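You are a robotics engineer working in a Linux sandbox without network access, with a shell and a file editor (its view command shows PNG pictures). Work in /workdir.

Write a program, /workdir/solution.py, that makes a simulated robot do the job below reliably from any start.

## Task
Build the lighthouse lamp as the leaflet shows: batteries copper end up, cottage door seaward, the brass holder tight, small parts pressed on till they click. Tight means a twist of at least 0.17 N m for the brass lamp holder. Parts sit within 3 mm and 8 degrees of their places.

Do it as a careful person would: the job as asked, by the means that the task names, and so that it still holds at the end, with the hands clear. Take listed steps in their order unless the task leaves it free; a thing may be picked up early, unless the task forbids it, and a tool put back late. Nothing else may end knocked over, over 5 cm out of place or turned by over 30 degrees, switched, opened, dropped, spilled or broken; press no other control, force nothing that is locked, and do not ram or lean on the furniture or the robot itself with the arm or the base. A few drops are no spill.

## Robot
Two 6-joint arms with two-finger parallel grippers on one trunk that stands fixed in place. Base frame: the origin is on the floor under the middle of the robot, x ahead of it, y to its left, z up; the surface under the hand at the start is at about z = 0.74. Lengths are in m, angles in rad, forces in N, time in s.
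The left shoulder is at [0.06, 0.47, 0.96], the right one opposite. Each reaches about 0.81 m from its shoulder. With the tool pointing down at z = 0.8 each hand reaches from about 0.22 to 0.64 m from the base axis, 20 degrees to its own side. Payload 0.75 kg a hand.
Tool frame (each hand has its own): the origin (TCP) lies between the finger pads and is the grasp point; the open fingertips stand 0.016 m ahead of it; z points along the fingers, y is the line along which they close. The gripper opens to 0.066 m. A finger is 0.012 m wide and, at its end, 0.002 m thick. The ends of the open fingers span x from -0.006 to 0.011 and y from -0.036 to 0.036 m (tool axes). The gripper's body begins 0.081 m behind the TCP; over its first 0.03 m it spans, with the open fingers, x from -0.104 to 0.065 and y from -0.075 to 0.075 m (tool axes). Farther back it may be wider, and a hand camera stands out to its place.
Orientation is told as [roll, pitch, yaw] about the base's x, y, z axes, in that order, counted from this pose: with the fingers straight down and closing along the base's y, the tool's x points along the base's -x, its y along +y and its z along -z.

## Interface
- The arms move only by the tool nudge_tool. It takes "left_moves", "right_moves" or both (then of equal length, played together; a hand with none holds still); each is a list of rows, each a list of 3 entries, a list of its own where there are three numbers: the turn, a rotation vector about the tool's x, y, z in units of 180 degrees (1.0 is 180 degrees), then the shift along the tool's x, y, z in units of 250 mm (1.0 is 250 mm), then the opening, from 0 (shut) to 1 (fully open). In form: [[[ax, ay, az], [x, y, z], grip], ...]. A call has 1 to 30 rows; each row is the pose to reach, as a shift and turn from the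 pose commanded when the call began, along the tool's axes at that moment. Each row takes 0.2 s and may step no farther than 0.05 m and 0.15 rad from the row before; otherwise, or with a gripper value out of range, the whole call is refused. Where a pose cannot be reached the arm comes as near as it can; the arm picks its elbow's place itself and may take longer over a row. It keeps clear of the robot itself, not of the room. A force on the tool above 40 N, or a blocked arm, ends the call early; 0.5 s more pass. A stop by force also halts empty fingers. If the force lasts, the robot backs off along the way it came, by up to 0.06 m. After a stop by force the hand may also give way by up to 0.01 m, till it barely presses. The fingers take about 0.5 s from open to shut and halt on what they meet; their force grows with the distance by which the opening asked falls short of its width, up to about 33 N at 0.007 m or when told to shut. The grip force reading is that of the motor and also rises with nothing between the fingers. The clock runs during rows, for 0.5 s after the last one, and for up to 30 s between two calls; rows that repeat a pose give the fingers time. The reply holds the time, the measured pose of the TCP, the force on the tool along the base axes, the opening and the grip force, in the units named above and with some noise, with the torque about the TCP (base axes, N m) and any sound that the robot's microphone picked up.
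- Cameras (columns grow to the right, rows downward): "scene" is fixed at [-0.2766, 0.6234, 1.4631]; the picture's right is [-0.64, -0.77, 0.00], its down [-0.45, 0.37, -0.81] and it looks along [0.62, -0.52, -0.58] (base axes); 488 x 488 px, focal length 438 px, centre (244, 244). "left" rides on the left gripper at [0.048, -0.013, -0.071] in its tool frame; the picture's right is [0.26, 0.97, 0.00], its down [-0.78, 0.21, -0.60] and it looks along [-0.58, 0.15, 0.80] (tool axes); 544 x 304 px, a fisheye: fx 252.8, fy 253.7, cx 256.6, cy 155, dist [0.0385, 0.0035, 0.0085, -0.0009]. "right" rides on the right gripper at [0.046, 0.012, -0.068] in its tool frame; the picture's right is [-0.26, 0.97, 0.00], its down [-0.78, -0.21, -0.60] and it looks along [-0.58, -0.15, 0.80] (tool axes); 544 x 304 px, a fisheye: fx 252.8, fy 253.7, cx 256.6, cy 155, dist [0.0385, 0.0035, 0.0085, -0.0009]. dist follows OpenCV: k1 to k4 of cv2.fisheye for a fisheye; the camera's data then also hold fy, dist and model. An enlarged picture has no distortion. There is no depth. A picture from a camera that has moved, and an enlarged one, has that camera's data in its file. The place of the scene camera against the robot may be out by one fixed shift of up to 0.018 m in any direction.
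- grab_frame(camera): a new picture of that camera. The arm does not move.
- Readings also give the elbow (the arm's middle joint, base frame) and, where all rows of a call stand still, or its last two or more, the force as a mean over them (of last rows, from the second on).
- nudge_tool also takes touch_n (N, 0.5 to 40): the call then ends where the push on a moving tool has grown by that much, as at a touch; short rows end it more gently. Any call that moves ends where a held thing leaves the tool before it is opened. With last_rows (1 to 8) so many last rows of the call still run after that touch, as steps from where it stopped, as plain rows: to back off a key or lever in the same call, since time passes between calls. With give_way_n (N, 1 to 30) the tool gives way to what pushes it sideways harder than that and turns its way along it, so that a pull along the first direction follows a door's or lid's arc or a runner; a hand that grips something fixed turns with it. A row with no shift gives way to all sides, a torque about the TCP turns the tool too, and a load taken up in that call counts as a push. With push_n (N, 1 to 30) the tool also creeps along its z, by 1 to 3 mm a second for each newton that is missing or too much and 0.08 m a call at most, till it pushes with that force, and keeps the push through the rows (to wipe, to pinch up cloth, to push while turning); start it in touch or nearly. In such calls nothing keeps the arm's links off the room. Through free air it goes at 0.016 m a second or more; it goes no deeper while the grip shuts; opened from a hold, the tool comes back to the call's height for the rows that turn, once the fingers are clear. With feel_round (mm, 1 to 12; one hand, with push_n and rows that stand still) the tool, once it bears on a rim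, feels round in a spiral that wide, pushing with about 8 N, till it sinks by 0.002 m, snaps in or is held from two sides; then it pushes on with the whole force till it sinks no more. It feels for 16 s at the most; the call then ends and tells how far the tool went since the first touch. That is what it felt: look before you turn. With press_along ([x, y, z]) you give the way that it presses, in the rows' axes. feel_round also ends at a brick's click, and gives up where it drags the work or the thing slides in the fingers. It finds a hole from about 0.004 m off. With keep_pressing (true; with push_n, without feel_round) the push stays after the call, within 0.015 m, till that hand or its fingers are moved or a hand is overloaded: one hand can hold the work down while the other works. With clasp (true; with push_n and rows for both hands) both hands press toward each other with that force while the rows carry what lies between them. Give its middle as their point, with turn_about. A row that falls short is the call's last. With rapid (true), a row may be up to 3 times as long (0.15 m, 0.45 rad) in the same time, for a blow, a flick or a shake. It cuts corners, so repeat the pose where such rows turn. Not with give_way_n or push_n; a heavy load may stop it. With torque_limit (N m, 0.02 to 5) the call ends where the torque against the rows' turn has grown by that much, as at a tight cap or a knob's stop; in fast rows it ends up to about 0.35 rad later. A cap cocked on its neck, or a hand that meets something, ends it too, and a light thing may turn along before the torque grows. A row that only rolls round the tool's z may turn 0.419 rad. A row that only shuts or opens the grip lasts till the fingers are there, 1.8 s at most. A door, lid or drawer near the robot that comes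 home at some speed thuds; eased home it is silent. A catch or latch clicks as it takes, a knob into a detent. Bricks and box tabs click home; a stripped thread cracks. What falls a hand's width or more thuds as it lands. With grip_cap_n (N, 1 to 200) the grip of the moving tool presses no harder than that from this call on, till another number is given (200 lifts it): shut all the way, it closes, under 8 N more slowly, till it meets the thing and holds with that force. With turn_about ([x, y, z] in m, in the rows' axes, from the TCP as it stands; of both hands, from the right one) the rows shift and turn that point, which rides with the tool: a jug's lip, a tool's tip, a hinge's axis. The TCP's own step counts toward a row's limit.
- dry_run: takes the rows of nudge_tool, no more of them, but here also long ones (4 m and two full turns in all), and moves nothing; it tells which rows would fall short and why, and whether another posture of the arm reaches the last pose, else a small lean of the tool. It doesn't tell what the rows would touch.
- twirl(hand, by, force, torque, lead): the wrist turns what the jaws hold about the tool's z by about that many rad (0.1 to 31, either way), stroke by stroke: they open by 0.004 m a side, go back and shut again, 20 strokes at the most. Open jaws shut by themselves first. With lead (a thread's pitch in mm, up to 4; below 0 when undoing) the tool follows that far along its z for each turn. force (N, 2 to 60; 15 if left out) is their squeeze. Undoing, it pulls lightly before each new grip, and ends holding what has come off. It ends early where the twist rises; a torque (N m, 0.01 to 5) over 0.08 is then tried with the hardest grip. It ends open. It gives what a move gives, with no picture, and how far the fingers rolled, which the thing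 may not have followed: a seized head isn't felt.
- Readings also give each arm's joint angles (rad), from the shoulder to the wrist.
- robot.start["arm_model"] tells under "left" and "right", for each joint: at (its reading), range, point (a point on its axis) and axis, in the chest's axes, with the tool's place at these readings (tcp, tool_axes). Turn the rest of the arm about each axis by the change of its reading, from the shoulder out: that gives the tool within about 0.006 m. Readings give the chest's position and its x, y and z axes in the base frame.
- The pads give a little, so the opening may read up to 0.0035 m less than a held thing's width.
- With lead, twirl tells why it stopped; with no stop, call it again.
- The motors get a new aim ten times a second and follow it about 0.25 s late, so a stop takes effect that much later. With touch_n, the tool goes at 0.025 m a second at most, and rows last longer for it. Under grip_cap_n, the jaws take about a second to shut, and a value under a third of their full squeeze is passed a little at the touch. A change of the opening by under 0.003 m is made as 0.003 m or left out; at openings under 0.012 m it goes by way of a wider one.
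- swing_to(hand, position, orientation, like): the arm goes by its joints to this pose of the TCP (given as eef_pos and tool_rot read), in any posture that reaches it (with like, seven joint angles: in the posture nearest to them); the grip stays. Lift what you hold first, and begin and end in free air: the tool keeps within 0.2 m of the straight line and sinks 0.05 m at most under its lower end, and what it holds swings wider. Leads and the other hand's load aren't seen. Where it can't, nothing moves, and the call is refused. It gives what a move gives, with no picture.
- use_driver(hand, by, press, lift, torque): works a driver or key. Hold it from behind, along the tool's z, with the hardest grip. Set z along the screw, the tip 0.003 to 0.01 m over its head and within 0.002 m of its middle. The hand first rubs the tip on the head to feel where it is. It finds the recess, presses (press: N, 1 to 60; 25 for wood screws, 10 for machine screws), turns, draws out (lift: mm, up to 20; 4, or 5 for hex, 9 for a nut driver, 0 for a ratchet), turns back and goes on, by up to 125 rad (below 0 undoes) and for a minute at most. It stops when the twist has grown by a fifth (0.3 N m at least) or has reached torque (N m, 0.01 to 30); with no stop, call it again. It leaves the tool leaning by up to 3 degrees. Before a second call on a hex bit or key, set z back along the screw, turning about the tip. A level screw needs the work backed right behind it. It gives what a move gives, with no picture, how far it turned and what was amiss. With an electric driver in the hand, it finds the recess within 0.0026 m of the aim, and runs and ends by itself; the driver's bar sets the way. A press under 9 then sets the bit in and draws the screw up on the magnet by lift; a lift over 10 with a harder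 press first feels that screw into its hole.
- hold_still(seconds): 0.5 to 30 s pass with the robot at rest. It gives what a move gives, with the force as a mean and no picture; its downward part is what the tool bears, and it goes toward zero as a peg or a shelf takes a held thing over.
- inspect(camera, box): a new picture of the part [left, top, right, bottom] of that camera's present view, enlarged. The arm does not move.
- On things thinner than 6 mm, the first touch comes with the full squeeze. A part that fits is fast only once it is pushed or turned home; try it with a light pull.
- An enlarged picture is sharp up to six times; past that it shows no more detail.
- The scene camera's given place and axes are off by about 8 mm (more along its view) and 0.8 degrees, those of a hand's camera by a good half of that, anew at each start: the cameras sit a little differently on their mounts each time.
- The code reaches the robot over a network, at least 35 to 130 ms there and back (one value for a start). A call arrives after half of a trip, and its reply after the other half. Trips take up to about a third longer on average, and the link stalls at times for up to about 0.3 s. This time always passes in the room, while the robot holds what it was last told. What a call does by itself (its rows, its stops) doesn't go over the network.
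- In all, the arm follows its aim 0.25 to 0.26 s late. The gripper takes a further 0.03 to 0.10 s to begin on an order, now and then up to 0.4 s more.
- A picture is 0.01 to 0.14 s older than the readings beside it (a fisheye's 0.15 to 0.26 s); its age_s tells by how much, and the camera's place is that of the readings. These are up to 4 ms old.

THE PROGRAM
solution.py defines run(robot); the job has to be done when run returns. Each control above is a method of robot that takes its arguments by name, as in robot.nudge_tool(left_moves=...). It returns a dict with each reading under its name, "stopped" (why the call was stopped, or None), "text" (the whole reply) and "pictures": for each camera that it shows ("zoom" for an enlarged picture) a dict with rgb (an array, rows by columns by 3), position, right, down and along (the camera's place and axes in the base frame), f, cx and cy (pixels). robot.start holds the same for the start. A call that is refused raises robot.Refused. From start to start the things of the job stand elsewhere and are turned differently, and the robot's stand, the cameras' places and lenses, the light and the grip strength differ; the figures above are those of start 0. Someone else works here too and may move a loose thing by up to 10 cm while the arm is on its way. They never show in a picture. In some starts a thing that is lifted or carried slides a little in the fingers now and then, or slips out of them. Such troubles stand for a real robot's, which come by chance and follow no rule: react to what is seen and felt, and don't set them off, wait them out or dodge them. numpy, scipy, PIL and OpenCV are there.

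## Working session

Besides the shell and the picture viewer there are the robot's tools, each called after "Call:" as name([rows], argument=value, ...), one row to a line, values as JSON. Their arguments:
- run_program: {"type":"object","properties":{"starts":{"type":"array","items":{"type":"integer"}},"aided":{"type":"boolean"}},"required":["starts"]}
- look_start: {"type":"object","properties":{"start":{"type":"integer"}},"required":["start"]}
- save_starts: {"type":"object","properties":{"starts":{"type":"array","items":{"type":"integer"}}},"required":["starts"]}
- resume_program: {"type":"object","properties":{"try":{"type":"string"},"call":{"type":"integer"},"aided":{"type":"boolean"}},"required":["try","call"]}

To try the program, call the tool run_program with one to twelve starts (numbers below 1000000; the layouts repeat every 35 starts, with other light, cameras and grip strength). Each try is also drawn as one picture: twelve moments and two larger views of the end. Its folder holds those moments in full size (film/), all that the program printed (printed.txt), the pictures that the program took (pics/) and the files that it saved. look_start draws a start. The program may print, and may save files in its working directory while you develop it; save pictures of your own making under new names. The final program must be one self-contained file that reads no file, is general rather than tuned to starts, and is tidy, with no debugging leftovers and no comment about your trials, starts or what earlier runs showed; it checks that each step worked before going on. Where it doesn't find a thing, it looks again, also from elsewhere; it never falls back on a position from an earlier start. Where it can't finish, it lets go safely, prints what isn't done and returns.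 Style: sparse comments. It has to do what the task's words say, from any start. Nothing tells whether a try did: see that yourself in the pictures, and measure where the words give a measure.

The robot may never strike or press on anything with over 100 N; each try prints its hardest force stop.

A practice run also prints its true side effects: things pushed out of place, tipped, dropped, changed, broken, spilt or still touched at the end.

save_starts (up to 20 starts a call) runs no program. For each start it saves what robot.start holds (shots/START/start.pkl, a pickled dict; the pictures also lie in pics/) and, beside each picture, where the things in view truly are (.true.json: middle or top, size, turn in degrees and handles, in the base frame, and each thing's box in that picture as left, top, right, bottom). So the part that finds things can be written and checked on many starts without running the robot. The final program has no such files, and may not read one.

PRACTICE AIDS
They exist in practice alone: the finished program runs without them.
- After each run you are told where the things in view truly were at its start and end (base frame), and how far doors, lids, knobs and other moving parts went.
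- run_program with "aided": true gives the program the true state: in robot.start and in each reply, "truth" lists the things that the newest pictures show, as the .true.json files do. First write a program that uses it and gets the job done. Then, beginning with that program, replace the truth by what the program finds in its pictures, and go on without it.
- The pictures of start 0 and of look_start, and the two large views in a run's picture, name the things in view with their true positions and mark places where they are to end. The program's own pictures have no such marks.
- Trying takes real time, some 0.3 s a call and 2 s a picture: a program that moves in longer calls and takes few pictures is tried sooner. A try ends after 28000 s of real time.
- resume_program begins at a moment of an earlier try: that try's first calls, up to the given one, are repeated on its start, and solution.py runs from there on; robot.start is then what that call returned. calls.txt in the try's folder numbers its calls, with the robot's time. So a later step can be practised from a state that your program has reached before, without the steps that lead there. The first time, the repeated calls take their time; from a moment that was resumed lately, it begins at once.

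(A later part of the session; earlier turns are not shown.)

View /workdir/v/g.png

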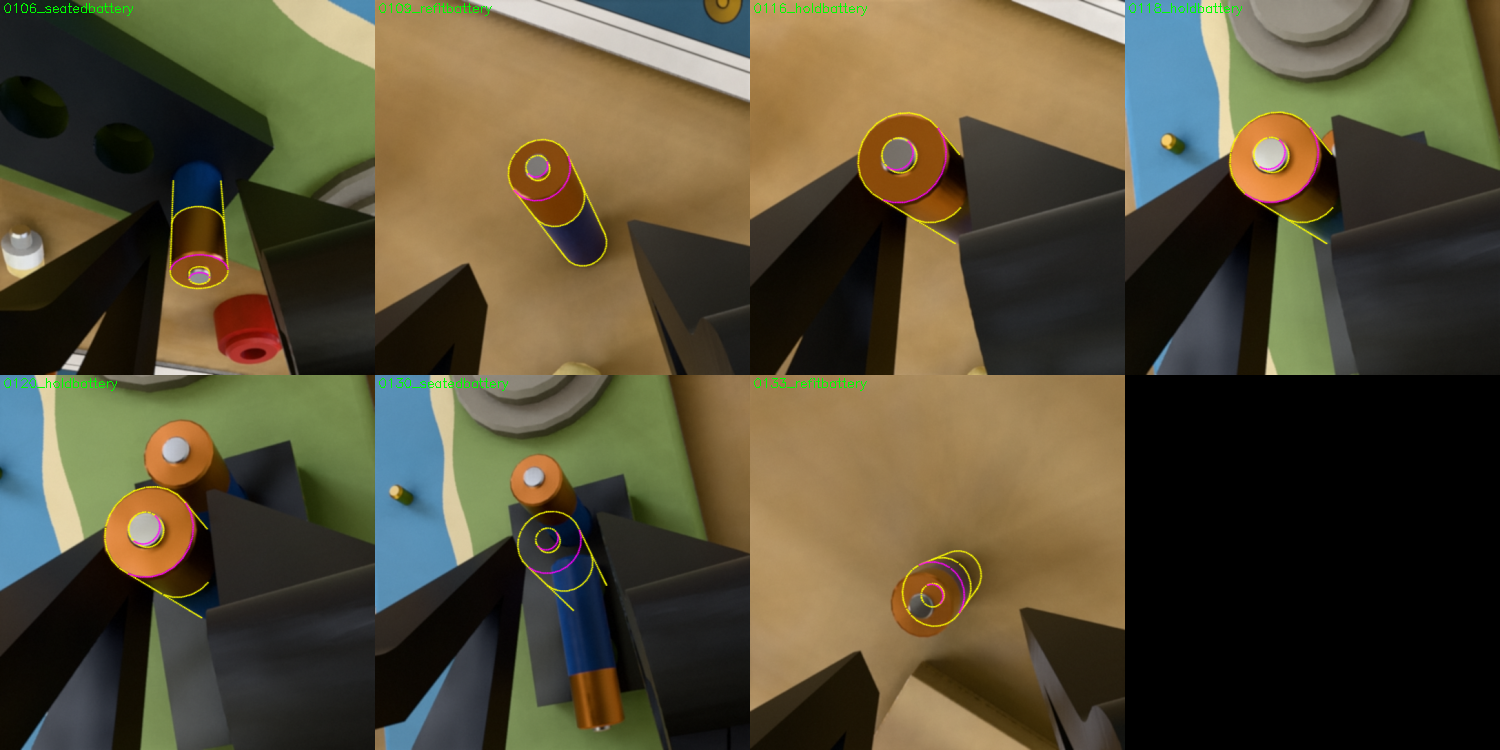

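```bash
cd /workdir; wc -l src/*.py tools/*.py; cat src/a_geo.py src/b_mesh.py src/c_parts.py
```

```text
  108 src/a_geo.py
   85 src/b_mesh.py
  155 src/c_parts.py
  167 src/d_view.py
  191 src/e_arm.py
   77 src/f_see.py
  100 src/g_room.py
  127 src/h_plan.py
  206 src/i_survey.py
  127 src/j_hands.py
   37 src/k_job.py
   24 tools/cam.py
   98 tools/dev.py
   26 tools/hooks.py
   59 tools/live.py
   16 tools/main.py
   12 tools/mont.py
   15 tools/show.py
    8 tools/sub.py
   76 tools/xlib.py
 1714 total
"""Builds the lighthouse lamp of the leaflet with two soft arms, guided by their hand cameras."""
import itertools
import math

import cv2
import numpy as np
from scipy.optimize import least_squares
from scipy.spatial.transform import Rotation
from scipy.stats import theilslopes

TABLE = 0.74
UP = np.array([0.0, 0.0, 1.0])
DOWN_TOOL = np.diag([-1.0, 1.0, -1.0])
MM = 0.001


class Trouble(Exception):
    """A step that did not work out and may be tried again."""


# ---------------------------------------------------------------- geometry

def norm(v):
    return float(np.linalg.norm(v))


def unit(v):
    return np.asarray(v, float) / max(norm(v), 1e-12)


def wrap(a):
    return (a + math.pi) % (2 * math.pi) - math.pi


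def rot(v):
    return cv2.Rodrigues(np.asarray(v, float))[0]


def rotvec(R):
    return Rotation.from_matrix(R).as_rotvec()


def rot_about(axis, a):
    R, i, j = np.zeros(np.shape(a) + (3, 3)), (axis + 1) % 3, (axis + 2) % 3
    R[..., axis, axis] = 1
    R[..., i, i] = R[..., j, j] = np.cos(a)
    R[..., j, i], R[..., i, j] = np.sin(a), -np.sin(a)
    return R


def rot_y(a):
    return rot_about(1, a)


def rot_z(a):
    return rot_about(2, a)


def angle(a, b):
    return math.acos(np.clip(unit(a) @ unit(b), -1, 1))


def turn_onto(a, b):
    """The shortest turn that takes direction a to direction b."""
    return rot(unit(np.cross(a, b)) * angle(a, b))


def pose(p=(0, 0, 0), R=np.eye(3)):
    T = np.zeros(np.broadcast_shapes(np.shape(p)[:-1], np.shape(R)[:-2]) + (4, 4))
    T[..., :3, 3], T[..., :3, :3], T[..., 3, 3] = p, R, 1
    return T


def spin(a):
    return pose(R=rot_z(a))


def inv(T):
    R = np.swapaxes(T[..., :3, :3], -1, -2)
    return pose(-(R @ T[..., :3, 3:])[..., 0], R)


def apply(T, P):
    return np.asarray(P, float) @ T[:3, :3].T + T[:3, 3]


def shifted(T, d):
    return pose(T[..., :3, 3] + d, T[..., :3, :3])


def moved(T, step):
    """T shifted by step[:3] and turned about its own origin by step[3:]."""
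    return pose(T[:3, 3] + step[:3], rot(step[3:]) @ rot(rotvec(T[:3, :3])))


def gap(A, B):
    """The step that takes pose B to pose A."""
    return np.concatenate([A[:3, 3] - B[:3, 3], rotvec(A[:3, :3] @ B[:3, :3].T)])


def between(A, B, count):
    return np.array([moved(B, gap(A, B) * k / count) for k in reversed(range(count))])


def yaw_of(T):
    return math.atan2(T[1, 0], T[0, 0])


# ---------------------------------------------------------------- meshes

class Mesh:
    """Closed shells made of rings of points, and lines painted on them."""

    def __init__(self):
        self.V, self.F, self.paint = np.zeros((0, 3)), np.zeros((0, 3), int), []
        self.lines = np.zeros((0, 3, 3))

    def loft(self, rings, paints):
        """Rings run anticlockwise seen from +z and follow the outside upward."""
        n, first = len(rings[0]), len(self.V)
        paints = [paints] * len(rings) if isinstance(paints, str) else paints
        self.V = np.vstack([self.V, *rings])
        i, j = np.arange(n), (np.arange(n) + 1) % n
        for k in range(len(rings) - 1):
            a, b = first + k * n, first + (k + 1) * n
            self.F = np.vstack([self.F, np.c_[a + i, a + j, b + j], np.c_[a + i, b + j, b + i]])
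            self.paint += [paints[k]] * (2 * n)
        return self

    def lathe(self, profile, paints, at=(0, 0), n=32):
        """The profile is r, z, r, z, ... in mm."""
        t = np.arange(n) * 2 * math.pi / n
        return self.loft([np.c_[at[0] + r * np.cos(t), at[1] + r * np.sin(t), np.full(n, z)] * MM
                          for r, z in np.reshape(profile, (-1, 2))], paints)

    def block(self, profile, paints, at=(0, 0)):
        """The profile is half length, half width, z, ... in mm."""
        return self.loft([np.array([[at[0] + a * i, at[1] + b * j, z] for i, j in ((1, -1), (1, 1), (-1, 1), (-1, -1))]) * MM
                          for a, b, z in np.reshape(profile, (-1, 3))], paints)

    def line(self, points, normal=UP):
        P = np.asarray(points, float) * MM
        self.lines = np.vstack([self.lines, np.stack([P[:-1], P[1:], np.broadcast_to(normal, P[1:].shape)], 1)])
        return self

    def done(self, crease=0.6):
        self.V, index = np.unique(np.round(self.V, 6) + 0.0, axis=0, return_inverse=True)
        F = index.ravel()[self.F]
        N = np.cross(self.V[F[:, 1]] - self.V[F[:, 0]], self.V[F[:, 2]] - self.V[F[:, 0]])
        keep = np.linalg.norm(N, axis=1) > 1e-12
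        self.F, self.paint = F[keep], np.array(self.paint)[keep]
        self.N = N[keep] / np.linalg.norm(N[keep], axis=1)[:, None]
        owner = {(int(f[k]), int(f[(k + 1) % 3])): i for i, f in enumerate(self.F) for k in range(3)}
        E = np.array([(a, b, i, owner[b, a]) for (a, b), i in owner.items() if a < b and (b, a) in owner])
        bend = np.sum(self.N[E[:, 2]] * self.N[E[:, 3]], axis=1)
        painted = self.paint[E[:, 2]] != self.paint[E[:, 3]]
        keep = (bend < 0.99999) | painted
        self.E, self.sharp = E[keep], ((bend < math.cos(crease)) | painted)[keep]
        self.middle = (self.V.min(0) + self.V.max(0)) / 2
        self.radius = np.linalg.norm(self.V - self.middle, axis=1).max()
        return self

    def facing(self, eye):
        return np.sum(self.N * (eye - self.V[self.F[:, 0]]), axis=1) > 0

    def edges(self, eye):
        """Ends of the edges that show from the eye, with 1 for outlines and paint and less for creases."""
        front = self.facing(eye)
        a, b = front[self.E[:, 2]], front[self.E[:, 3]]
        keep = (a != b) | (a & self.sharp)
        E = self.E[keep]
        weight = np.where((a != b)[keep] | (self.paint[E[:, 2]] != self.paint[E[:, 3]]), 1.0, 0.4)
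        L = self.lines[np.sum(self.lines[:, 2] * (eye - self.lines[:, 0]), axis=1) > 0]
        return (np.vstack([self.V[E[:, 0]], L[:, 0]]), np.vstack([self.V[E[:, 1]], L[:, 1]]),
                np.concatenate([weight, np.ones(len(L))]))

    def cast(self, eye, rays):
        """For each ray the multiple of it at which it first meets the mesh, and that face."""
        depth, face = np.full(len(rays), np.inf), np.zeros(len(rays), int)
        to = self.middle - eye
        near = np.flatnonzero(np.linalg.norm(np.cross(rays, to), axis=1) < self.radius * np.linalg.norm(rays, axis=1))
        front = np.flatnonzero(self.facing(eye))
        if len(near) and len(front):
            a, b, c = (self.V[self.F[front, k]] - eye for k in range(3))
            D = rays[near]
            i, j = np.nonzero((D @ np.cross(a, b).T <= 0) & (D @ np.cross(b, c).T <= 0) & (D @ np.cross(c, a).T <= 0))
            N = self.N[front[j]]
            t = np.sum(N * a[j], axis=1) / np.minimum(np.sum(N * D[i], axis=1), -1e-12)
            order = np.argsort(-t)
            depth[near[i[order]]], face[near[i[order]]] = t[order], front[j[order]]
        return depth, face


# ---------------------------------------------------------------- the kit

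def finger_mesh(width):
    mesh = Mesh()
    for side in (1, -1):
        rings = []
        for x0, x1, y0, y1, z in ((-24, 25, 6, 29, -47), (-15.8, 16.8, 4, 20.35, -25), (-1.05, 8.9, -0.07, 1.58, 16.1)):
            a, b = sorted(side * (width / MM / 2 + y) for y in (y0, y1))
            rings.append(np.array([[x1, a, z], [x1, b, z], [x0, b, z], [x0, a, z]]) * MM)
        mesh.loft([np.tile(rings[0].mean(0), (4, 1)), *rings, np.tile(rings[-1].mean(0), (4, 1))], "black")
    return mesh.done()


def circle(x, y, r, z):
    t = np.linspace(0, 2 * math.pi, 25)
    return np.c_[x + r * np.cos(t), y + r * np.sin(t), np.full(25, z)]


ROD, CELLS, BUOY_PEG, BOAT_PEG = (18, 56), (24.15, -46), (-46, 12), (-43, -50)


def base_mesh():
    mesh = Mesh().block([0, 0, 2.5, 65.4, 102.5, 2.5, 67.4, 104.5, 4.5, 67.4, 104.5, 18.9, 67.3, 104.4, 19.4,
                         66.5, 103.6, 21.1, 64.4, 101.5, 22, 0, 0, 22], ["sand"] * 4 + ["land"] * 3)
    mesh.lathe([0, 21.9, 34.6, 21.9, 34.6, 27, 24.1, 27, 24.1, 31.8, 0, 31.8], "stone", ROD)
    mesh.lathe([0, 31.7, 2.8, 31.7, 2.8, 159.4, 1.8, 160.4, 0, 160.4], "brass", ROD, 16)
    mesh.block([0, 0, 21.9, 20.45, 34.4, 21.9, 20.45, 34.4, 38, 0, 0, 38], "black", CELLS)
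    for k in (-22, 0, 22):
        mesh.line(circle(CELLS[0], CELLS[1] + k, 7.57, 38))
    for peg in (BUOY_PEG, BOAT_PEG):
        mesh.lathe([0, 21.9, 2.65, 21.9, 2.65, 28.8, 0, 28.8], "brass", peg, 12)
    y = np.linspace(-101, 101, 61)
    mesh.line(np.c_[-21.5 - 2.05 * np.sin(y * math.pi / 35), y, np.full(61, 22)])
    mesh.line(np.c_[-28.55 - 1.64 * np.cos(y * math.pi / 26.25 - 0.32), y, np.full(61, 22)])
    return mesh.done(0.9)


def ring_mesh(r, paint):
    return Mesh().lathe([8, 6, r - 4.2, 6, r - 4.2, 0, r, 0, r - 2, 22, r - 6.5, 22, r - 6.5, 26, r - 8.5, 28, 8, 28, 8, 6], paint).done()


def cottage_mesh():
    return Mesh().block([34.7, 20.7, 0, 39, 25, 0, 39, 25, 58.6, 34.7, 20.7, 58.6, 34.7, 20.7, 0], ["white"] * 3 + ["any"]).done()


def roof_mesh():
    mesh = Mesh().block([0, 0, 0, 34, 20, 0, 34, 20, 7.3, 43, 27.9, 7.3, 43, 27.9, 15.3, 43, 8, 29.4, 0, 0, 29.4], "slate")
    return mesh.lathe([0, 29.3, 2.85, 29.3, 2.85, 37, 0, 37], "brass", n=12).done(0.5)


def dome_mesh():
    mesh = Mesh().lathe([0, 0, 17, 0, 17, 7, 25, 7, 25, 16, 17.6, 24.5, 8, 29.3, 0, 30.3], "red")
    return mesh.lathe([0, 30, 2.9, 30, 2.9, 38, 0, 38], "brass", n=12).done()


def boat_mesh():
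    def plan(a, c, b, z):
        return np.array([[a, 0, z], [c, b, z], [-c, b, z], [-a, 0, z], [-c, -b, z], [c, -b, z]]) * MM
    mesh = Mesh().loft([plan(0, 0, 0, 0), plan(23, 9, 7.3, 0), plan(33, 13, 10.5, 15), plan(0, 0, 0, 15)], "blue")
    return mesh.block([0, 0, 14.9, 11.5, 7, 14.9, 11.5, 7, 21, 0, 0, 21], "white").done()


def rack_mesh():
    mesh = Mesh().block([0, 0, 0, 89, 24.5, 0, 89, 24.5, 14.5, 0, 0, 14.5], "any")
    for x, r in ((-65, 7.5), (-21.5, 7.5), (22, 7.5), (65, 4.7)):
        mesh.lathe([r, 14.5, r, 14.6, 0, 14.6], "hole", (x, 0), 16)
    return mesh.done()


def lathe(profile, paints):
    return Mesh().lathe(profile, paints, n=24).done()


def leaflet_mesh():
    z = np.arange(0, 265, 11)
    rings = [np.array([[0.58 * h + x, y, h] for x, y in ((12, -213), (12, 213), (-3, 213), (-3, -213))]) * MM for h in z]
    return Mesh().loft([rings[0] * (1, 0, 1), *rings, rings[-1] * (1, 0, 1)], "any").done()


class Kind:
    """A sort of part: its shape, the paint it is spotted by, the height and width of its grip in mm,
    and the tilts at which it rests on the table. turns counts the turns about its axis that look alike, 0 for any."""

    def __init__(self, name, mesh, paint, grip=(0, 0), tilts=(0,), turns=0, count=1):
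        self.name, self.mesh, self.paint, self.turns, self.count = name, mesh, paint, turns, count
        self.tilts, self.size = np.radians(tilts), mesh.V.max(0)
        self.grip, self.width = UP * grip[0] * MM, grip[1] * MM

    def resting(self, xy, tilt, yaw):
        R = rot_z(yaw) @ rot_y(tilt)
        return pose([*(xy[:2] - (R @ self.mesh.middle)[:2]), TABLE - (self.mesh.V @ R[2]).min()], R)

    def yaws(self, tilt):
        """The turns about the vertical that look different."""
        return np.arange(0, 2 * math.pi / (1 if tilt else self.turns), math.pi / 12) if tilt or self.turns else [0.0]


BASE, LEAFLET = base_mesh(), leaflet_mesh()
KINDS = {kind.name: kind for kind in [
    Kind("battery", lathe([0, 0, 6.9, 0, 6.9, 33, 6.9, 48.3, 2.4, 48.3, 2.4, 50, 0, 50], ["navy"] * 2 + ["copper"] * 2 + ["any"] * 2),
         "navy", (33, 14), (0, 90), count=3),
    Kind("buoy", lathe([0, 9, 3.4, 9, 3.4, 1.25, 4.65, 0, 10, 0, 10, 11, 4, 26, 3, 30, 0, 30], "yellow"), "brass", (7, 20), (0, 90, 110)),
    Kind("boat", boat_mesh(), "navy", (12, 21), turns=2),
    Kind("cottage", cottage_mesh(), "white", (45, 50), turns=2),
    Kind("roof", roof_mesh(), "slate", (13, 56), turns=2),
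    Kind("chimney", lathe([0, 9, 3.3, 9, 3.3, 1.2, 4.5, 0, 7, 0, 7, 18.4, 0, 18.4], "copper"), "copper", (11, 14), (0, 90)),
    *(Kind(f"ring {2 * r + 1}", ring_mesh(r, paint), paint, (13, 2 * r - 1))
      for r, paint in zip(range(29, 20, -2), itertools.cycle(("white", "red")))),
    Kind("gallery", lathe([4, 0, 21, 0, 28, 7, 28, 18.8, 23.6, 18.8, 21.7, 16.9, 21.7, 11.5, 4, 11.5, 4, 0], "black"), "black", (14, 56)),
    Kind("holder", lathe([0, 0, 8.4, 0, 8.4, 9, 11.7, 9, 11.7, 22, 4.2, 22, 4.2, 14, 0, 14], "brass"), "brass", (17, 23)),
    Kind("bulb", lathe([0, 0, 4, 0, 4, 7, 8, 7, 8, 17, 8, 23, 4.8, 29, 0, 30], ["white"] * 4 + ["cream"] * 3), "white", (17, 16), (90,)),
    Kind("glass", lathe([17.8, 0, 21, 0, 21, 4, 21, 50, 21, 54, 17.8, 54, 17.8, 50, 17.8, 4, 17.8, 0],
                        ["black", "black", "glass", "black", "black", "black", "glass", "black"]), "black", (42, 42)),
    Kind("dome", dome_mesh(), "red", (13, 50)),
    Kind("finial", lathe([0, 9, 3.3, 9, 3.3, 1.2, 4.5, 0, 6.8, 0, 6.8, 11.5, 3.5, 17.2, 0, 20], "brass"), "brass", (8, 14), (0, 90)),
    Kind("rack", rack_mesh(), "hole", turns=1)]}


# What tells the two ends of a part apart: the mark's middle and normal, a plain spot beside it, and the half turn that hides it.
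MARKS = {"cottage": ((0, -0.025, 0.016), (0, -1, 0), (0.016, -0.025, 0.012), spin(math.pi)),
         "chimney": ((0, 0, 0), (0, 0, -1), (0, 0.0058, 0), pose([0, 0, 0.0184], rot_y(math.pi)))}


class Thing:
    def __init__(self, kind, T, quality=0.0):
        self.kind, self.mesh, self.T, self.quality = kind, kind.mesh, T, quality
        self.ends_known = kind.name not in MARKS

    @property
    def middle(self):
        return apply(self.T, self.mesh.middle)

    @property
    def tilt(self):
        return angle(self.T[:3, 2], UP)


class Seat:
    """A part's place on the base, in mm; entry is the length of its close fit."""

    def __init__(self, name, xy, z, entry, yaw=0.0, clicks=False):
        self.kind, self.T = KINDS[name], pose(np.array([*xy, z]) * MM, rot_z(yaw))
        self.entry, self.clicks = entry * MM, clicks


SEATS = [
    *(Seat("battery", (CELLS[0], CELLS[1] + k), 22, 16) for k in (22, 0, -22)),
    Seat("buoy", BUOY_PEG, 22, 7, clicks=True), Seat("boat", BOAT_PEG, 22, 7, math.pi / 2, clicks=True),
    Seat("cottage", CELLS, 22, 16, -math.pi / 2), Seat("roof", CELLS, 73.3, 7.3, -math.pi / 2),
    Seat("chimney", CELLS, 102.7, 7.6, clicks=True),
    *(Seat(f"ring {59 - 4 * k}", ROD, 27 + 22 * k, 6) for k in range(5)),
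    Seat("gallery", ROD, 137, 6), Seat("holder", ROD, 148.5, 12), Seat("bulb", ROD, 163.5, 7, clicks=True),
    Seat("glass", ROD, 148.5, 7.3), Seat("dome", ROD, 195.5, 7), Seat("finial", ROD, 225.8, 7.7, clicks=True)]
```

```bash
cd /workdir; cat src/d_view.py src/e_arm.py
```

```text
# ---------------------------------------------------------------- pictures

# Against the table's colour: redness, blueness and log brightness, then their spreads.
PAINTS = {
    "white": (-0.10, 0.28, 0.30, 0.035, 0.07, 0.28), "cream": (-0.07, -0.06, 0.35, 0.035, 0.12, 0.15),
    "slate": (-0.19, 0.50, -0.13, 0.035, 0.07, 0.17), "black": (-0.12, 0.45, -1.00, 0.08, 0.22, 0.22),
    "glass": (-0.04, -0.10, -0.45, 0.04, 0.14, 0.30), "hole": (0.00, 0.00, -0.90, 0.06, 0.16, 0.20),
    "red": (0.85, 0.14, -0.50, 0.16, 0.16, 0.22), "copper": (0.31, -0.32, -0.40, 0.09, 0.17, 0.22),
    "brass": (0.00, -0.55, -0.40, 0.07, 0.22, 0.27), "yellow": (0.02, -0.75, -0.15, 0.05, 0.20, 0.20),
    "navy": (-0.22, 1.00, -0.55, 0.11, 0.18, 0.17), "blue": (-0.42, 1.00, -0.30, 0.09, 0.16, 0.20),
    "land": (-0.30, -0.10, -0.12, 0.035, 0.07, 0.17), "sea": (-0.38, 0.66, 0.12, 0.035, 0.06, 0.15)}


def likeness(colours, mean, spread):
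    return -3 * np.log1p(np.sum(np.square((colours - mean) / spread), -1) / 4) - np.log(spread).sum(-1)


class View:
    """An undistorted picture with the camera's pose T, and the things that may hide others."""

    def __init__(self, picture, T=None):
        self.rgb, self.f = picture["rgb"], picture["f"]
        self.c = np.array([picture["cx"], picture["cy"]]) - 0.5
        self.T, self.blockers = camera_pose(picture) if T is None else T, []
        smooth = cv2.GaussianBlur(self.rgb.astype(np.float32), (0, 0), 0.8)
        self.tones = smooth @ np.float32([[0.33, 1.0, 0.5], [0.34, -1.0, 0.5], [0.33, 0.0, -1.0]])

    def weigh_colours(self):
        """For each paint, how much likelier it is than the table at each pixel; nothing where the fingers are."""
        c = cv2.GaussianBlur(self.rgb.astype(np.float32), (0, 0), 0.8) / np.float32(self.arm.wood)
        level = c.mean(2) + 0.25
        w = np.log(level / 1.25)
        colours = np.dstack([(c[..., 0] - c[..., 1]) / level + 0.085 * w, (c[..., 2] - c[..., 1]) / level - 0.27 * w, w])
        shade = np.clip(-w, 0, 0.7)[..., None]
        table = likeness(colours, np.float32([0.008, -0.01, 0]), np.float32([0.02, 0.05, 0.22]) + shade * np.float32([0.03, 0.12, 0]))
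        self.evidence = {name: np.clip(likeness(colours, np.float32(v[:3]), np.float32(v[3:])) - table, -4, 14) for name, v in PAINTS.items()}
        best = np.max(list(self.evidence.values()), 0)
        self.evidence = {name: np.clip(np.minimum(e, e - best + 5) / 3, -1, 1) for name, e in self.evidence.items()}
        self.evidence["any"], self.free = np.zeros_like(w), np.ones(w.shape, np.uint8)
        self.bare = (np.abs(colours) < np.float32([0.075, 0.17, 0.45])).all(2)
        self.ignore(self.blockers)

    def ignore(self, things, margin=2):
        self.free &= 1 - cv2.dilate(self.mask(things), np.ones((2 * margin + 1,) * 2))
        for evidence in self.evidence.values():
            evidence *= self.free

    def mask(self, things):
        image = np.zeros(self.rgb.shape[:2], np.uint8)
        for mesh, T in things:
            corners = np.clip(self.pixel(apply(T, mesh.V)), -9000, 9000).round().astype(np.int32)
            for face in corners[mesh.F[mesh.facing(apply(inv(T), self.T[:3, 3]))]]:
                cv2.fillConvexPoly(image, face, 1)
        return image

    def render(self, mesh, T, across=20):
        """A grid of pixels on the mesh, their paints, and the area that each stands for."""
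        u = self.pixel(apply(T, mesh.V))
        low, size = u.min(0), np.ptp(u, axis=0)
        step = max(1.0, math.sqrt(size.prod()) / across)
        grid = low + step * (np.mgrid[:size[0] / step, :size[1] / step].reshape(2, -1).T + 0.5)
        depth, face = mesh.cast(apply(inv(T), self.T[:3, 3]), self.ray(grid) @ T[:3, :3])
        return grid[depth < 9], mesh.paint[face[depth < 9]], step * step

    def support(self, u, paint):
        """The evidence for these paints at these pixels, which may be stacked along a first axis."""
        u, out = np.reshape(u, (-1, len(paint), 2)).astype(np.float32), 0
        for name in np.unique(paint):
            out += cv2.remap(self.evidence[name], u[:, paint == name], None, cv2.INTER_NEAREST).sum(1)
        return out

    def pixel(self, P):
        v = apply(inv(self.T), P)
        return self.c + self.f * v[..., :2] / np.maximum(v[..., 2:], 1e-3)

    def ray(self, u):
        d = (np.asarray(u, float) - self.c) / self.f
        return np.concatenate([d, np.ones(d.shape[:-1] + (1,))], -1) @ self.T[:3, :3].T

    def on_level(self, u, z):
        d = self.ray(u)
        return self.T[:3, 3] + d * (z - self.T[2, 3]) / np.minimum(d[..., 2:], -1e-3)

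    def inside(self, u, margin=3):
        return np.all((u > margin) & (u < np.array(self.rgb.shape[1::-1]) - 1 - margin), axis=-1)

    def hidden(self, P, things, slack=0.0008):
        eye, out = self.T[:3, 3], np.zeros(len(P), bool)
        for mesh, T in things:
            rays = (P - eye) @ T[:3, :3]
            out |= mesh.cast(apply(inv(T), eye), rays)[0] < 1 - slack / np.linalg.norm(rays, axis=1)
        return out

    def outline(self, mesh, T, count=400):
        """Points, directions and weights along the mesh's visible edges, in its own frame."""
        A, B, weight = mesh.edges(apply(inv(T), self.T[:3, 3]))
        length = np.minimum(np.linalg.norm(self.pixel(apply(T, A)) - self.pixel(apply(T, B)), axis=1), 1500)
        ends = np.cumsum(length)
        at = np.arange(1, ends[-1], max(2.5, ends[-1] / (2.5 * count)))
        k = np.searchsorted(ends, at)
        P = B[k] + (A[k] - B[k]) * ((ends[k] - at) / length[k])[:, None]
        keep = np.flatnonzero(self.inside(self.pixel(apply(T, P))))
        keep = keep[~self.hidden(apply(T, P[keep]), [(mesh, T)] + self.blockers)]
        return P[keep], (B - A)[k[keep]], weight[k[keep]]

    def sample(self, image, u):
        u = u.astype(np.float32)
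        return cv2.remap(image, u[..., 0], u[..., 1], cv2.INTER_LINEAR, borderMode=cv2.BORDER_REPLICATE)

    def find_edges(self, u, n, reach):
        """Offsets and strengths of the four clearest edges along each normal."""
        s = np.arange(-int(reach) - 3, int(reach) + 4)
        along = n[:, ::-1] * (1, -1)
        line = sum(self.sample(self.tones, (u + k * along)[:, None] + s[None, :, None] * n[:, None]) for k in (-1.5, 0, 1.5))
        g = np.linalg.norm(line[:, 2:] - line[:, :-2], axis=2) / 3
        a, b, c = g[:, :-2], g[:, 1:-1], g[:, 2:]
        height = np.where((b > a) & (b >= c), b, 0) / (line[:, 2:-2, 0] / 3 + 25)
        offset = s[2:-2] + 0.5 * (a - c) / np.minimum(a - 2 * b + c, -1e-6)
        best = np.argsort(-height, axis=1)[:, :4]
        return np.take_along_axis(offset, best, 1), np.take_along_axis(height, best, 1)

    def edge_rows(self, mesh, T, reach, count=400):
        """Linear equations for a step of T from the edges found near the outline."""
        P, D, weight = self.outline(mesh, T, count)
        if len(P) < 8:
            return np.zeros((0, 6)), np.zeros((0, 4)), np.zeros((0, 4)), np.zeros(0)
        W = apply(T, P)
        u = self.pixel(W)
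        t = self.pixel(apply(T, P + D * 1e-3)) - u
        n = t[:, ::-1] * (1, -1) / np.maximum(np.linalg.norm(t, axis=1), 1e-12)[:, None]
        offset, height = self.find_edges(u, n, reach)
        v = apply(inv(self.T), W)
        g = (np.c_[n, -np.sum(n * v[:, :2], axis=1) / v[:, 2]] * (self.f / v[:, 2:])) @ self.T[:3, :3].T
        return np.c_[g, np.cross(W - T[:3, 3], g)], offset, height, weight


def camera_pose(picture):
    u, _, v = np.linalg.svd(np.array([picture["right"], picture["down"], picture["along"]], float).T)
    return pose(picture["position"], u @ v)


class Fit:
    """A pose fitted to a picture's edges; score is the share of the outline that lies on an edge."""

    def __init__(self, view, mesh, T, spread, reaches=(12, 6, 3), start=None, axes=None, count=400):
        B = np.kron(np.eye(2), np.eye(3) if axes is None else axes)
        prior = B @ np.diag(1 / np.square(spread)) @ B.T
        self.T, self.score, self.count, self.info = T if start is None else start, 0.0, 0, np.zeros((6, 6))
        for reach in reaches:
            J, offset, height, weight = view.edge_rows(mesh, self.T, reach, count)
            if not len(J):
                self.score = 0.0
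                return
            trust = np.clip(height / 0.04 - 0.4, 0, 1) * np.sqrt(height / np.maximum(height.max(1), 1e-6)[:, None])
            step, off = np.zeros(6), gap(self.T, T)
            for sigma in np.maximum(reach * np.array([0.6, 0.45, 0.33, 0.25, 0.2, 0.2]), 0.7):
                like = trust * np.exp(-0.5 * ((offset - (J @ step)[:, None]) / sigma) ** 2)
                total = like.sum(1)
                aim = (like * offset).sum(1) / np.maximum(total, 1e-9)
                w = weight * total / (total + 0.15) / (sigma ** 2 * max(1.0, len(J) / 150))
                self.info = (J.T * w) @ J
                step = np.linalg.solve(self.info + prior, (J.T * w) @ aim - prior @ off)
            self.T = moved(self.T, step)
            hit = ((np.abs(offset - (J @ step)[:, None]) < 1.5) & (trust > 0.3)).any(1)
            self.score, self.count = float(hit @ weight / weight.sum()), int(hit.sum())


# ---------------------------------------------------------------- arms

OPEN = 0.066
LOW = np.array([-2.4, -1.72, 0.42, -2.1, 0.2, -2.9])
HIGH = np.array([2.4, 1.15, 2.95, 2.1, 2.1, 2.9])
SAG = np.array([0, 2.75, 2.35, 5, 5, 0]) * 1e-3
PLAY = np.array([2.2, 3.6, 2.9, 2.2, 2.8, 2.5]) * 1e-3
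DEAD_BAND = np.array([1.2, 2.0, 3.0, 2.5, 2.5, 2.5]) * 1e-3
STIFFNESS = np.array([150.0, 300, 320, 45, 100, 20])


def read_pose(reply, hand):
    return pose(reply[hand + "_eef_pos"], Rotation.from_euler("xyz", reply[hand + "_tool_rot"]).as_matrix() @ DOWN_TOOL)


class Arm:
    """One arm. Poses are true ones: the motors' readings with the joints' offsets put right."""

    def __init__(self, robot, hand):
        self.robot, self.hand, self.side = robot, hand, 1 if hand == "left" else -1
        self.shoulder = np.array([0.06, 0.47 * self.side, 0.96])
        self.offsets, self.bias, self.way = np.zeros(6), np.zeros(6), np.zeros(6)
        self.reply, self.opening, self.sounds = robot.start, OPEN, []
        self.held = self.hold = self.wood = None
        self.command, self.synced = read_pose(robot.start, hand), False
        self.told_mount = inv(self.command) @ camera_pose(robot.start["pictures"][hand])
        self.lens, self.mount = robot.start["pictures"][hand], self.told_mount

    def links(self, q):
        upper = rot_z(q[..., 0]) @ rot_y(q[..., 1])
        fore = upper @ rot_y(q[..., 2])
        R = fore @ rot_z(q[..., 3]) @ rot_y(q[..., 4]) @ rot_z(q[..., 5])
        elbow = self.shoulder + upper @ (0.06, 0, 0.3)
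        wrist = elbow + 0.3 * fore[..., 2]
        return elbow, wrist, pose(wrist + 0.1997 * R[..., 2], R)

    def forward(self, q):
        return self.links(q)[2]

    def inverse(self, T):
        """Joint angles for tool poses; a pose out of reach gives a stretched elbow."""
        w = T[..., :3, 3] - 0.1997 * T[..., :3, 2] - self.shoulder
        a, b, kink = math.hypot(0.06, 0.3), 0.3, math.atan2(0.06, 0.3)
        d = np.linalg.norm(w, axis=-1)
        q0 = np.arctan2(w[..., 1], w[..., 0])
        q1 = np.arccos(w[..., 2] / d) - np.arccos(np.clip((a * a + d * d - b * b) / (2 * a * d), -1, 1)) - kink
        q2 = math.pi - np.arccos(np.clip((a * a + b * b - d * d) / (2 * a * b), -1, 1)) + kink
        M = rot_y(-q1 - q2) @ rot_z(-q0) @ T[..., :3, :3]
        return np.stack([q0, q1, q2, np.arctan2(M[..., 1, 2], M[..., 0, 2]), np.arccos(np.clip(M[..., 2, 2], -1, 1)),
                         np.arctan2(M[..., 2, 1], -M[..., 2, 0])], -1)

    def room(self, q):
        """How far the joints are from their nearest limit."""
        return np.minimum(q - self.offsets - LOW, HIGH - q + self.offsets).min(-1)

    def tucked(self, q):
        """The arm drawn in and up, facing the same way."""
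        return np.array([q[0], -0.35, 1.95, *q[3:]])

    def jacobian(self, q):
        return np.array([gap(self.forward(q + 1e-5 * e), self.forward(q)) for e in np.eye(6)]).T / 1e-5

    @property
    def joints(self):
        return self.inverse(read_pose(self.reply, self.hand)) + self.offsets

    @property
    def tool(self):
        return self.forward(self.joints)

    @property
    def width(self):
        return self.reply[self.hand + "_gripper_width"]

    @property
    def force(self):
        return np.array(self.reply.get(self.hand + "_mean force", self.reply[self.hand + "_force"]))

    def lead(self, q, way):
        """How far the command has to be ahead of joints that move this way, for weight and friction."""
        elbow, wrist, T = self.links(q)
        forearm = unit(wrist - elbow)
        across = np.array([-math.sin(q[0]), math.cos(q[0]), 0])
        hand = np.cross(0.71 * T[:3, 2], -UP)
        lower = hand + np.cross(12.4 * (wrist - elbow), -UP)
        whole = lower + np.cross(21.2 * (elbow - self.shoulder), -UP)
        weight = np.array([0, whole @ across, lower @ across, hand @ forearm, hand @ unit(np.cross(forearm, T[:3, 2])), 0])
        return way * (PLAY + 0.48 * SAG * np.abs(weight)) - SAG * weight

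    def call(self, name, **options):
        self.reply = getattr(self.robot, name)(**options)
        self.sounds += [word for word in ("click", "thud", "crack") if word in self.reply["text"]]
        return self.reply

    def send(self, commands, **options):
        """Plays commanded poses, with rows put in where they are too far apart."""
        rows = []
        for A, B in zip([self.command, *commands], commands):
            step = gap(B, A)
            rows += list(between(A, B, max(1, math.ceil(norm(step[:3]) / 0.048), math.ceil(norm(step[3:]) / 0.145))))
        for k in range(0, len(rows), 30):
            steps = [inv(self.command) @ T for T in rows[k:k + 30]]
            moves = [[(rotvec(T[:3, :3]) / math.pi).tolist(), (T[:3, 3] / 0.25).tolist(), self.opening / OPEN] for T in steps]
            self.call("nudge_tool", **{self.hand + "_moves": moves}, **options)
            self.command = rows[k:k + 30][-1]
            if self.reply["stopped"]:
                self.lose_command()
                return False
        return True

    def lose_command(self):
        self.synced = False
        self.command = self.forward(self.joints - self.offsets + self.lead(self.joints, 0))

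    def sync(self):
        """Makes the commanded pose known again; for free air only."""
        if not self.synced:
            self.command = self.forward(self.joints - self.offsets + self.lead(self.joints, 0))
            turn = Rotation.from_matrix(self.command[:3, :3] @ DOWN_TOOL).as_euler("xyz")
            self.call("swing_to", hand=self.hand, position=self.command[:3, 3].tolist(), orientation=turn.tolist(),
                      like=list(self.reply[self.hand + "_joint angles"]))
            self.synced, self.bias = not self.reply["stopped"], np.zeros(6)

    def follow(self, path, learn=True):
        """Runs through joint angles, one row each, with the command leading by what the joints will trail."""
        last = self.joints
        commands, far = [], np.abs(path[-1] - last).max() > 0.3
        for q in path:
            self.way = np.where(np.abs(q - last) > DEAD_BAND, np.sign(q - last), self.way)
            commands.append(self.forward(q - self.offsets + self.lead(q, self.way) + self.bias * (not far)))
            last = np.where((q - last) * self.way > 0, q, last)
        if not self.send(commands + commands[-1:] * 3):
            raise Trouble(f"the {self.hand} arm was stopped: {self.reply['stopped']}")
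        if learn:
            self.bias = self.bias * (not far) + (0.6 if far else 0.35) * np.clip(path[-1] - self.joints, -0.012, 0.012)

    def line(self, T, step=0.02, learn=True):
        """Moves straight to T, by so much a row."""
        change = gap(T, self.tool)
        count = max(1, math.ceil(norm(change[:3]) / step), math.ceil(norm(change[3:]) / 0.13))
        path = self.inverse(between(self.tool, T, count))
        if self.room(path).min() < -0.14 or np.abs(np.diff(path, axis=0, prepend=[self.joints])).max() > 0.7:
            raise Trouble(f"the {self.hand} arm cannot reach")
        self.follow(path, learn)

    def settle(self, T, within=0.0006, tries=4):
        for _ in range(tries):
            if norm(self.tool[:3, 3] - T[:3, 3]) < within:
                break
            self.line(T)

    def press(self, T, force, torque=0.0):
        """Leans on what the tool touches at T, with a force downward and a twist about the vertical."""
        q = self.inverse(T)
        load = self.jacobian(q).T @ np.array([0, 0, -force, 0, 0, torque])
        self.way = np.clip(load / STIFFNESS / PLAY, -1, 1)
        command = self.forward(q - self.offsets + self.lead(q, self.way) + load / STIFFNESS)
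        return self.send([*between(self.command, command, 3), command, command])

    def swing(self, start, goal):
        """The joint angles on the way from start to goal, about a row apart."""
        ends = self.forward(np.linspace(start, goal, 9))
        shift = np.linalg.norm(np.diff(ends[:, :3, 3], axis=0), axis=1).max()
        turn = np.linalg.norm(np.diff(ends[:, :3, :3], axis=0), axis=(1, 2)).max() / math.sqrt(2)
        return np.linspace(start, goal, math.ceil(8 * max(shift / 0.042, turn / 0.13) + 1e-6) + 1)[1:]

    def fingers(self, opening, **options):
        self.opening = min(max(opening, 0.0), OPEN)
        self.send([self.command] * 2, **options)

    def look(self, target=None, radius=1.0):
        """An enlarged picture round a point, or a wide one, with the camera's true pose."""
        centre, half = np.array([256.0, 140.0]), 140.0
        if target is not None:
            v = apply(inv(self.tool @ self.mount), target)
            off = angle(v, UP)
            centre = np.array([self.lens["cx"], self.lens["cy"]]) + self.lens["f"] * off * (1 + 0.04 * off * off) * unit(v[:2])
            half = np.clip(self.lens["f"] * radius / norm(v), 42, 140)
        centre = np.clip(centre, 10, (534, 294))
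        box = np.clip([*(centre - half), *(centre + half)], 0, (544, 304, 544, 304))
        picture = self.robot.inspect(camera=self.hand, box=box.tolist())["pictures"]["zoom"]
        view = View(picture)
        view.arm, view.width, view.read = self, self.width, self.inverse(view.T @ inv(self.told_mount))
        return self.aim(view)

    def aim(self, view):
        view.tool = self.forward(view.read + self.offsets)
        view.T, view.blockers = view.tool @ self.mount, [(finger_mesh(view.width), view.tool)]
        return view
```

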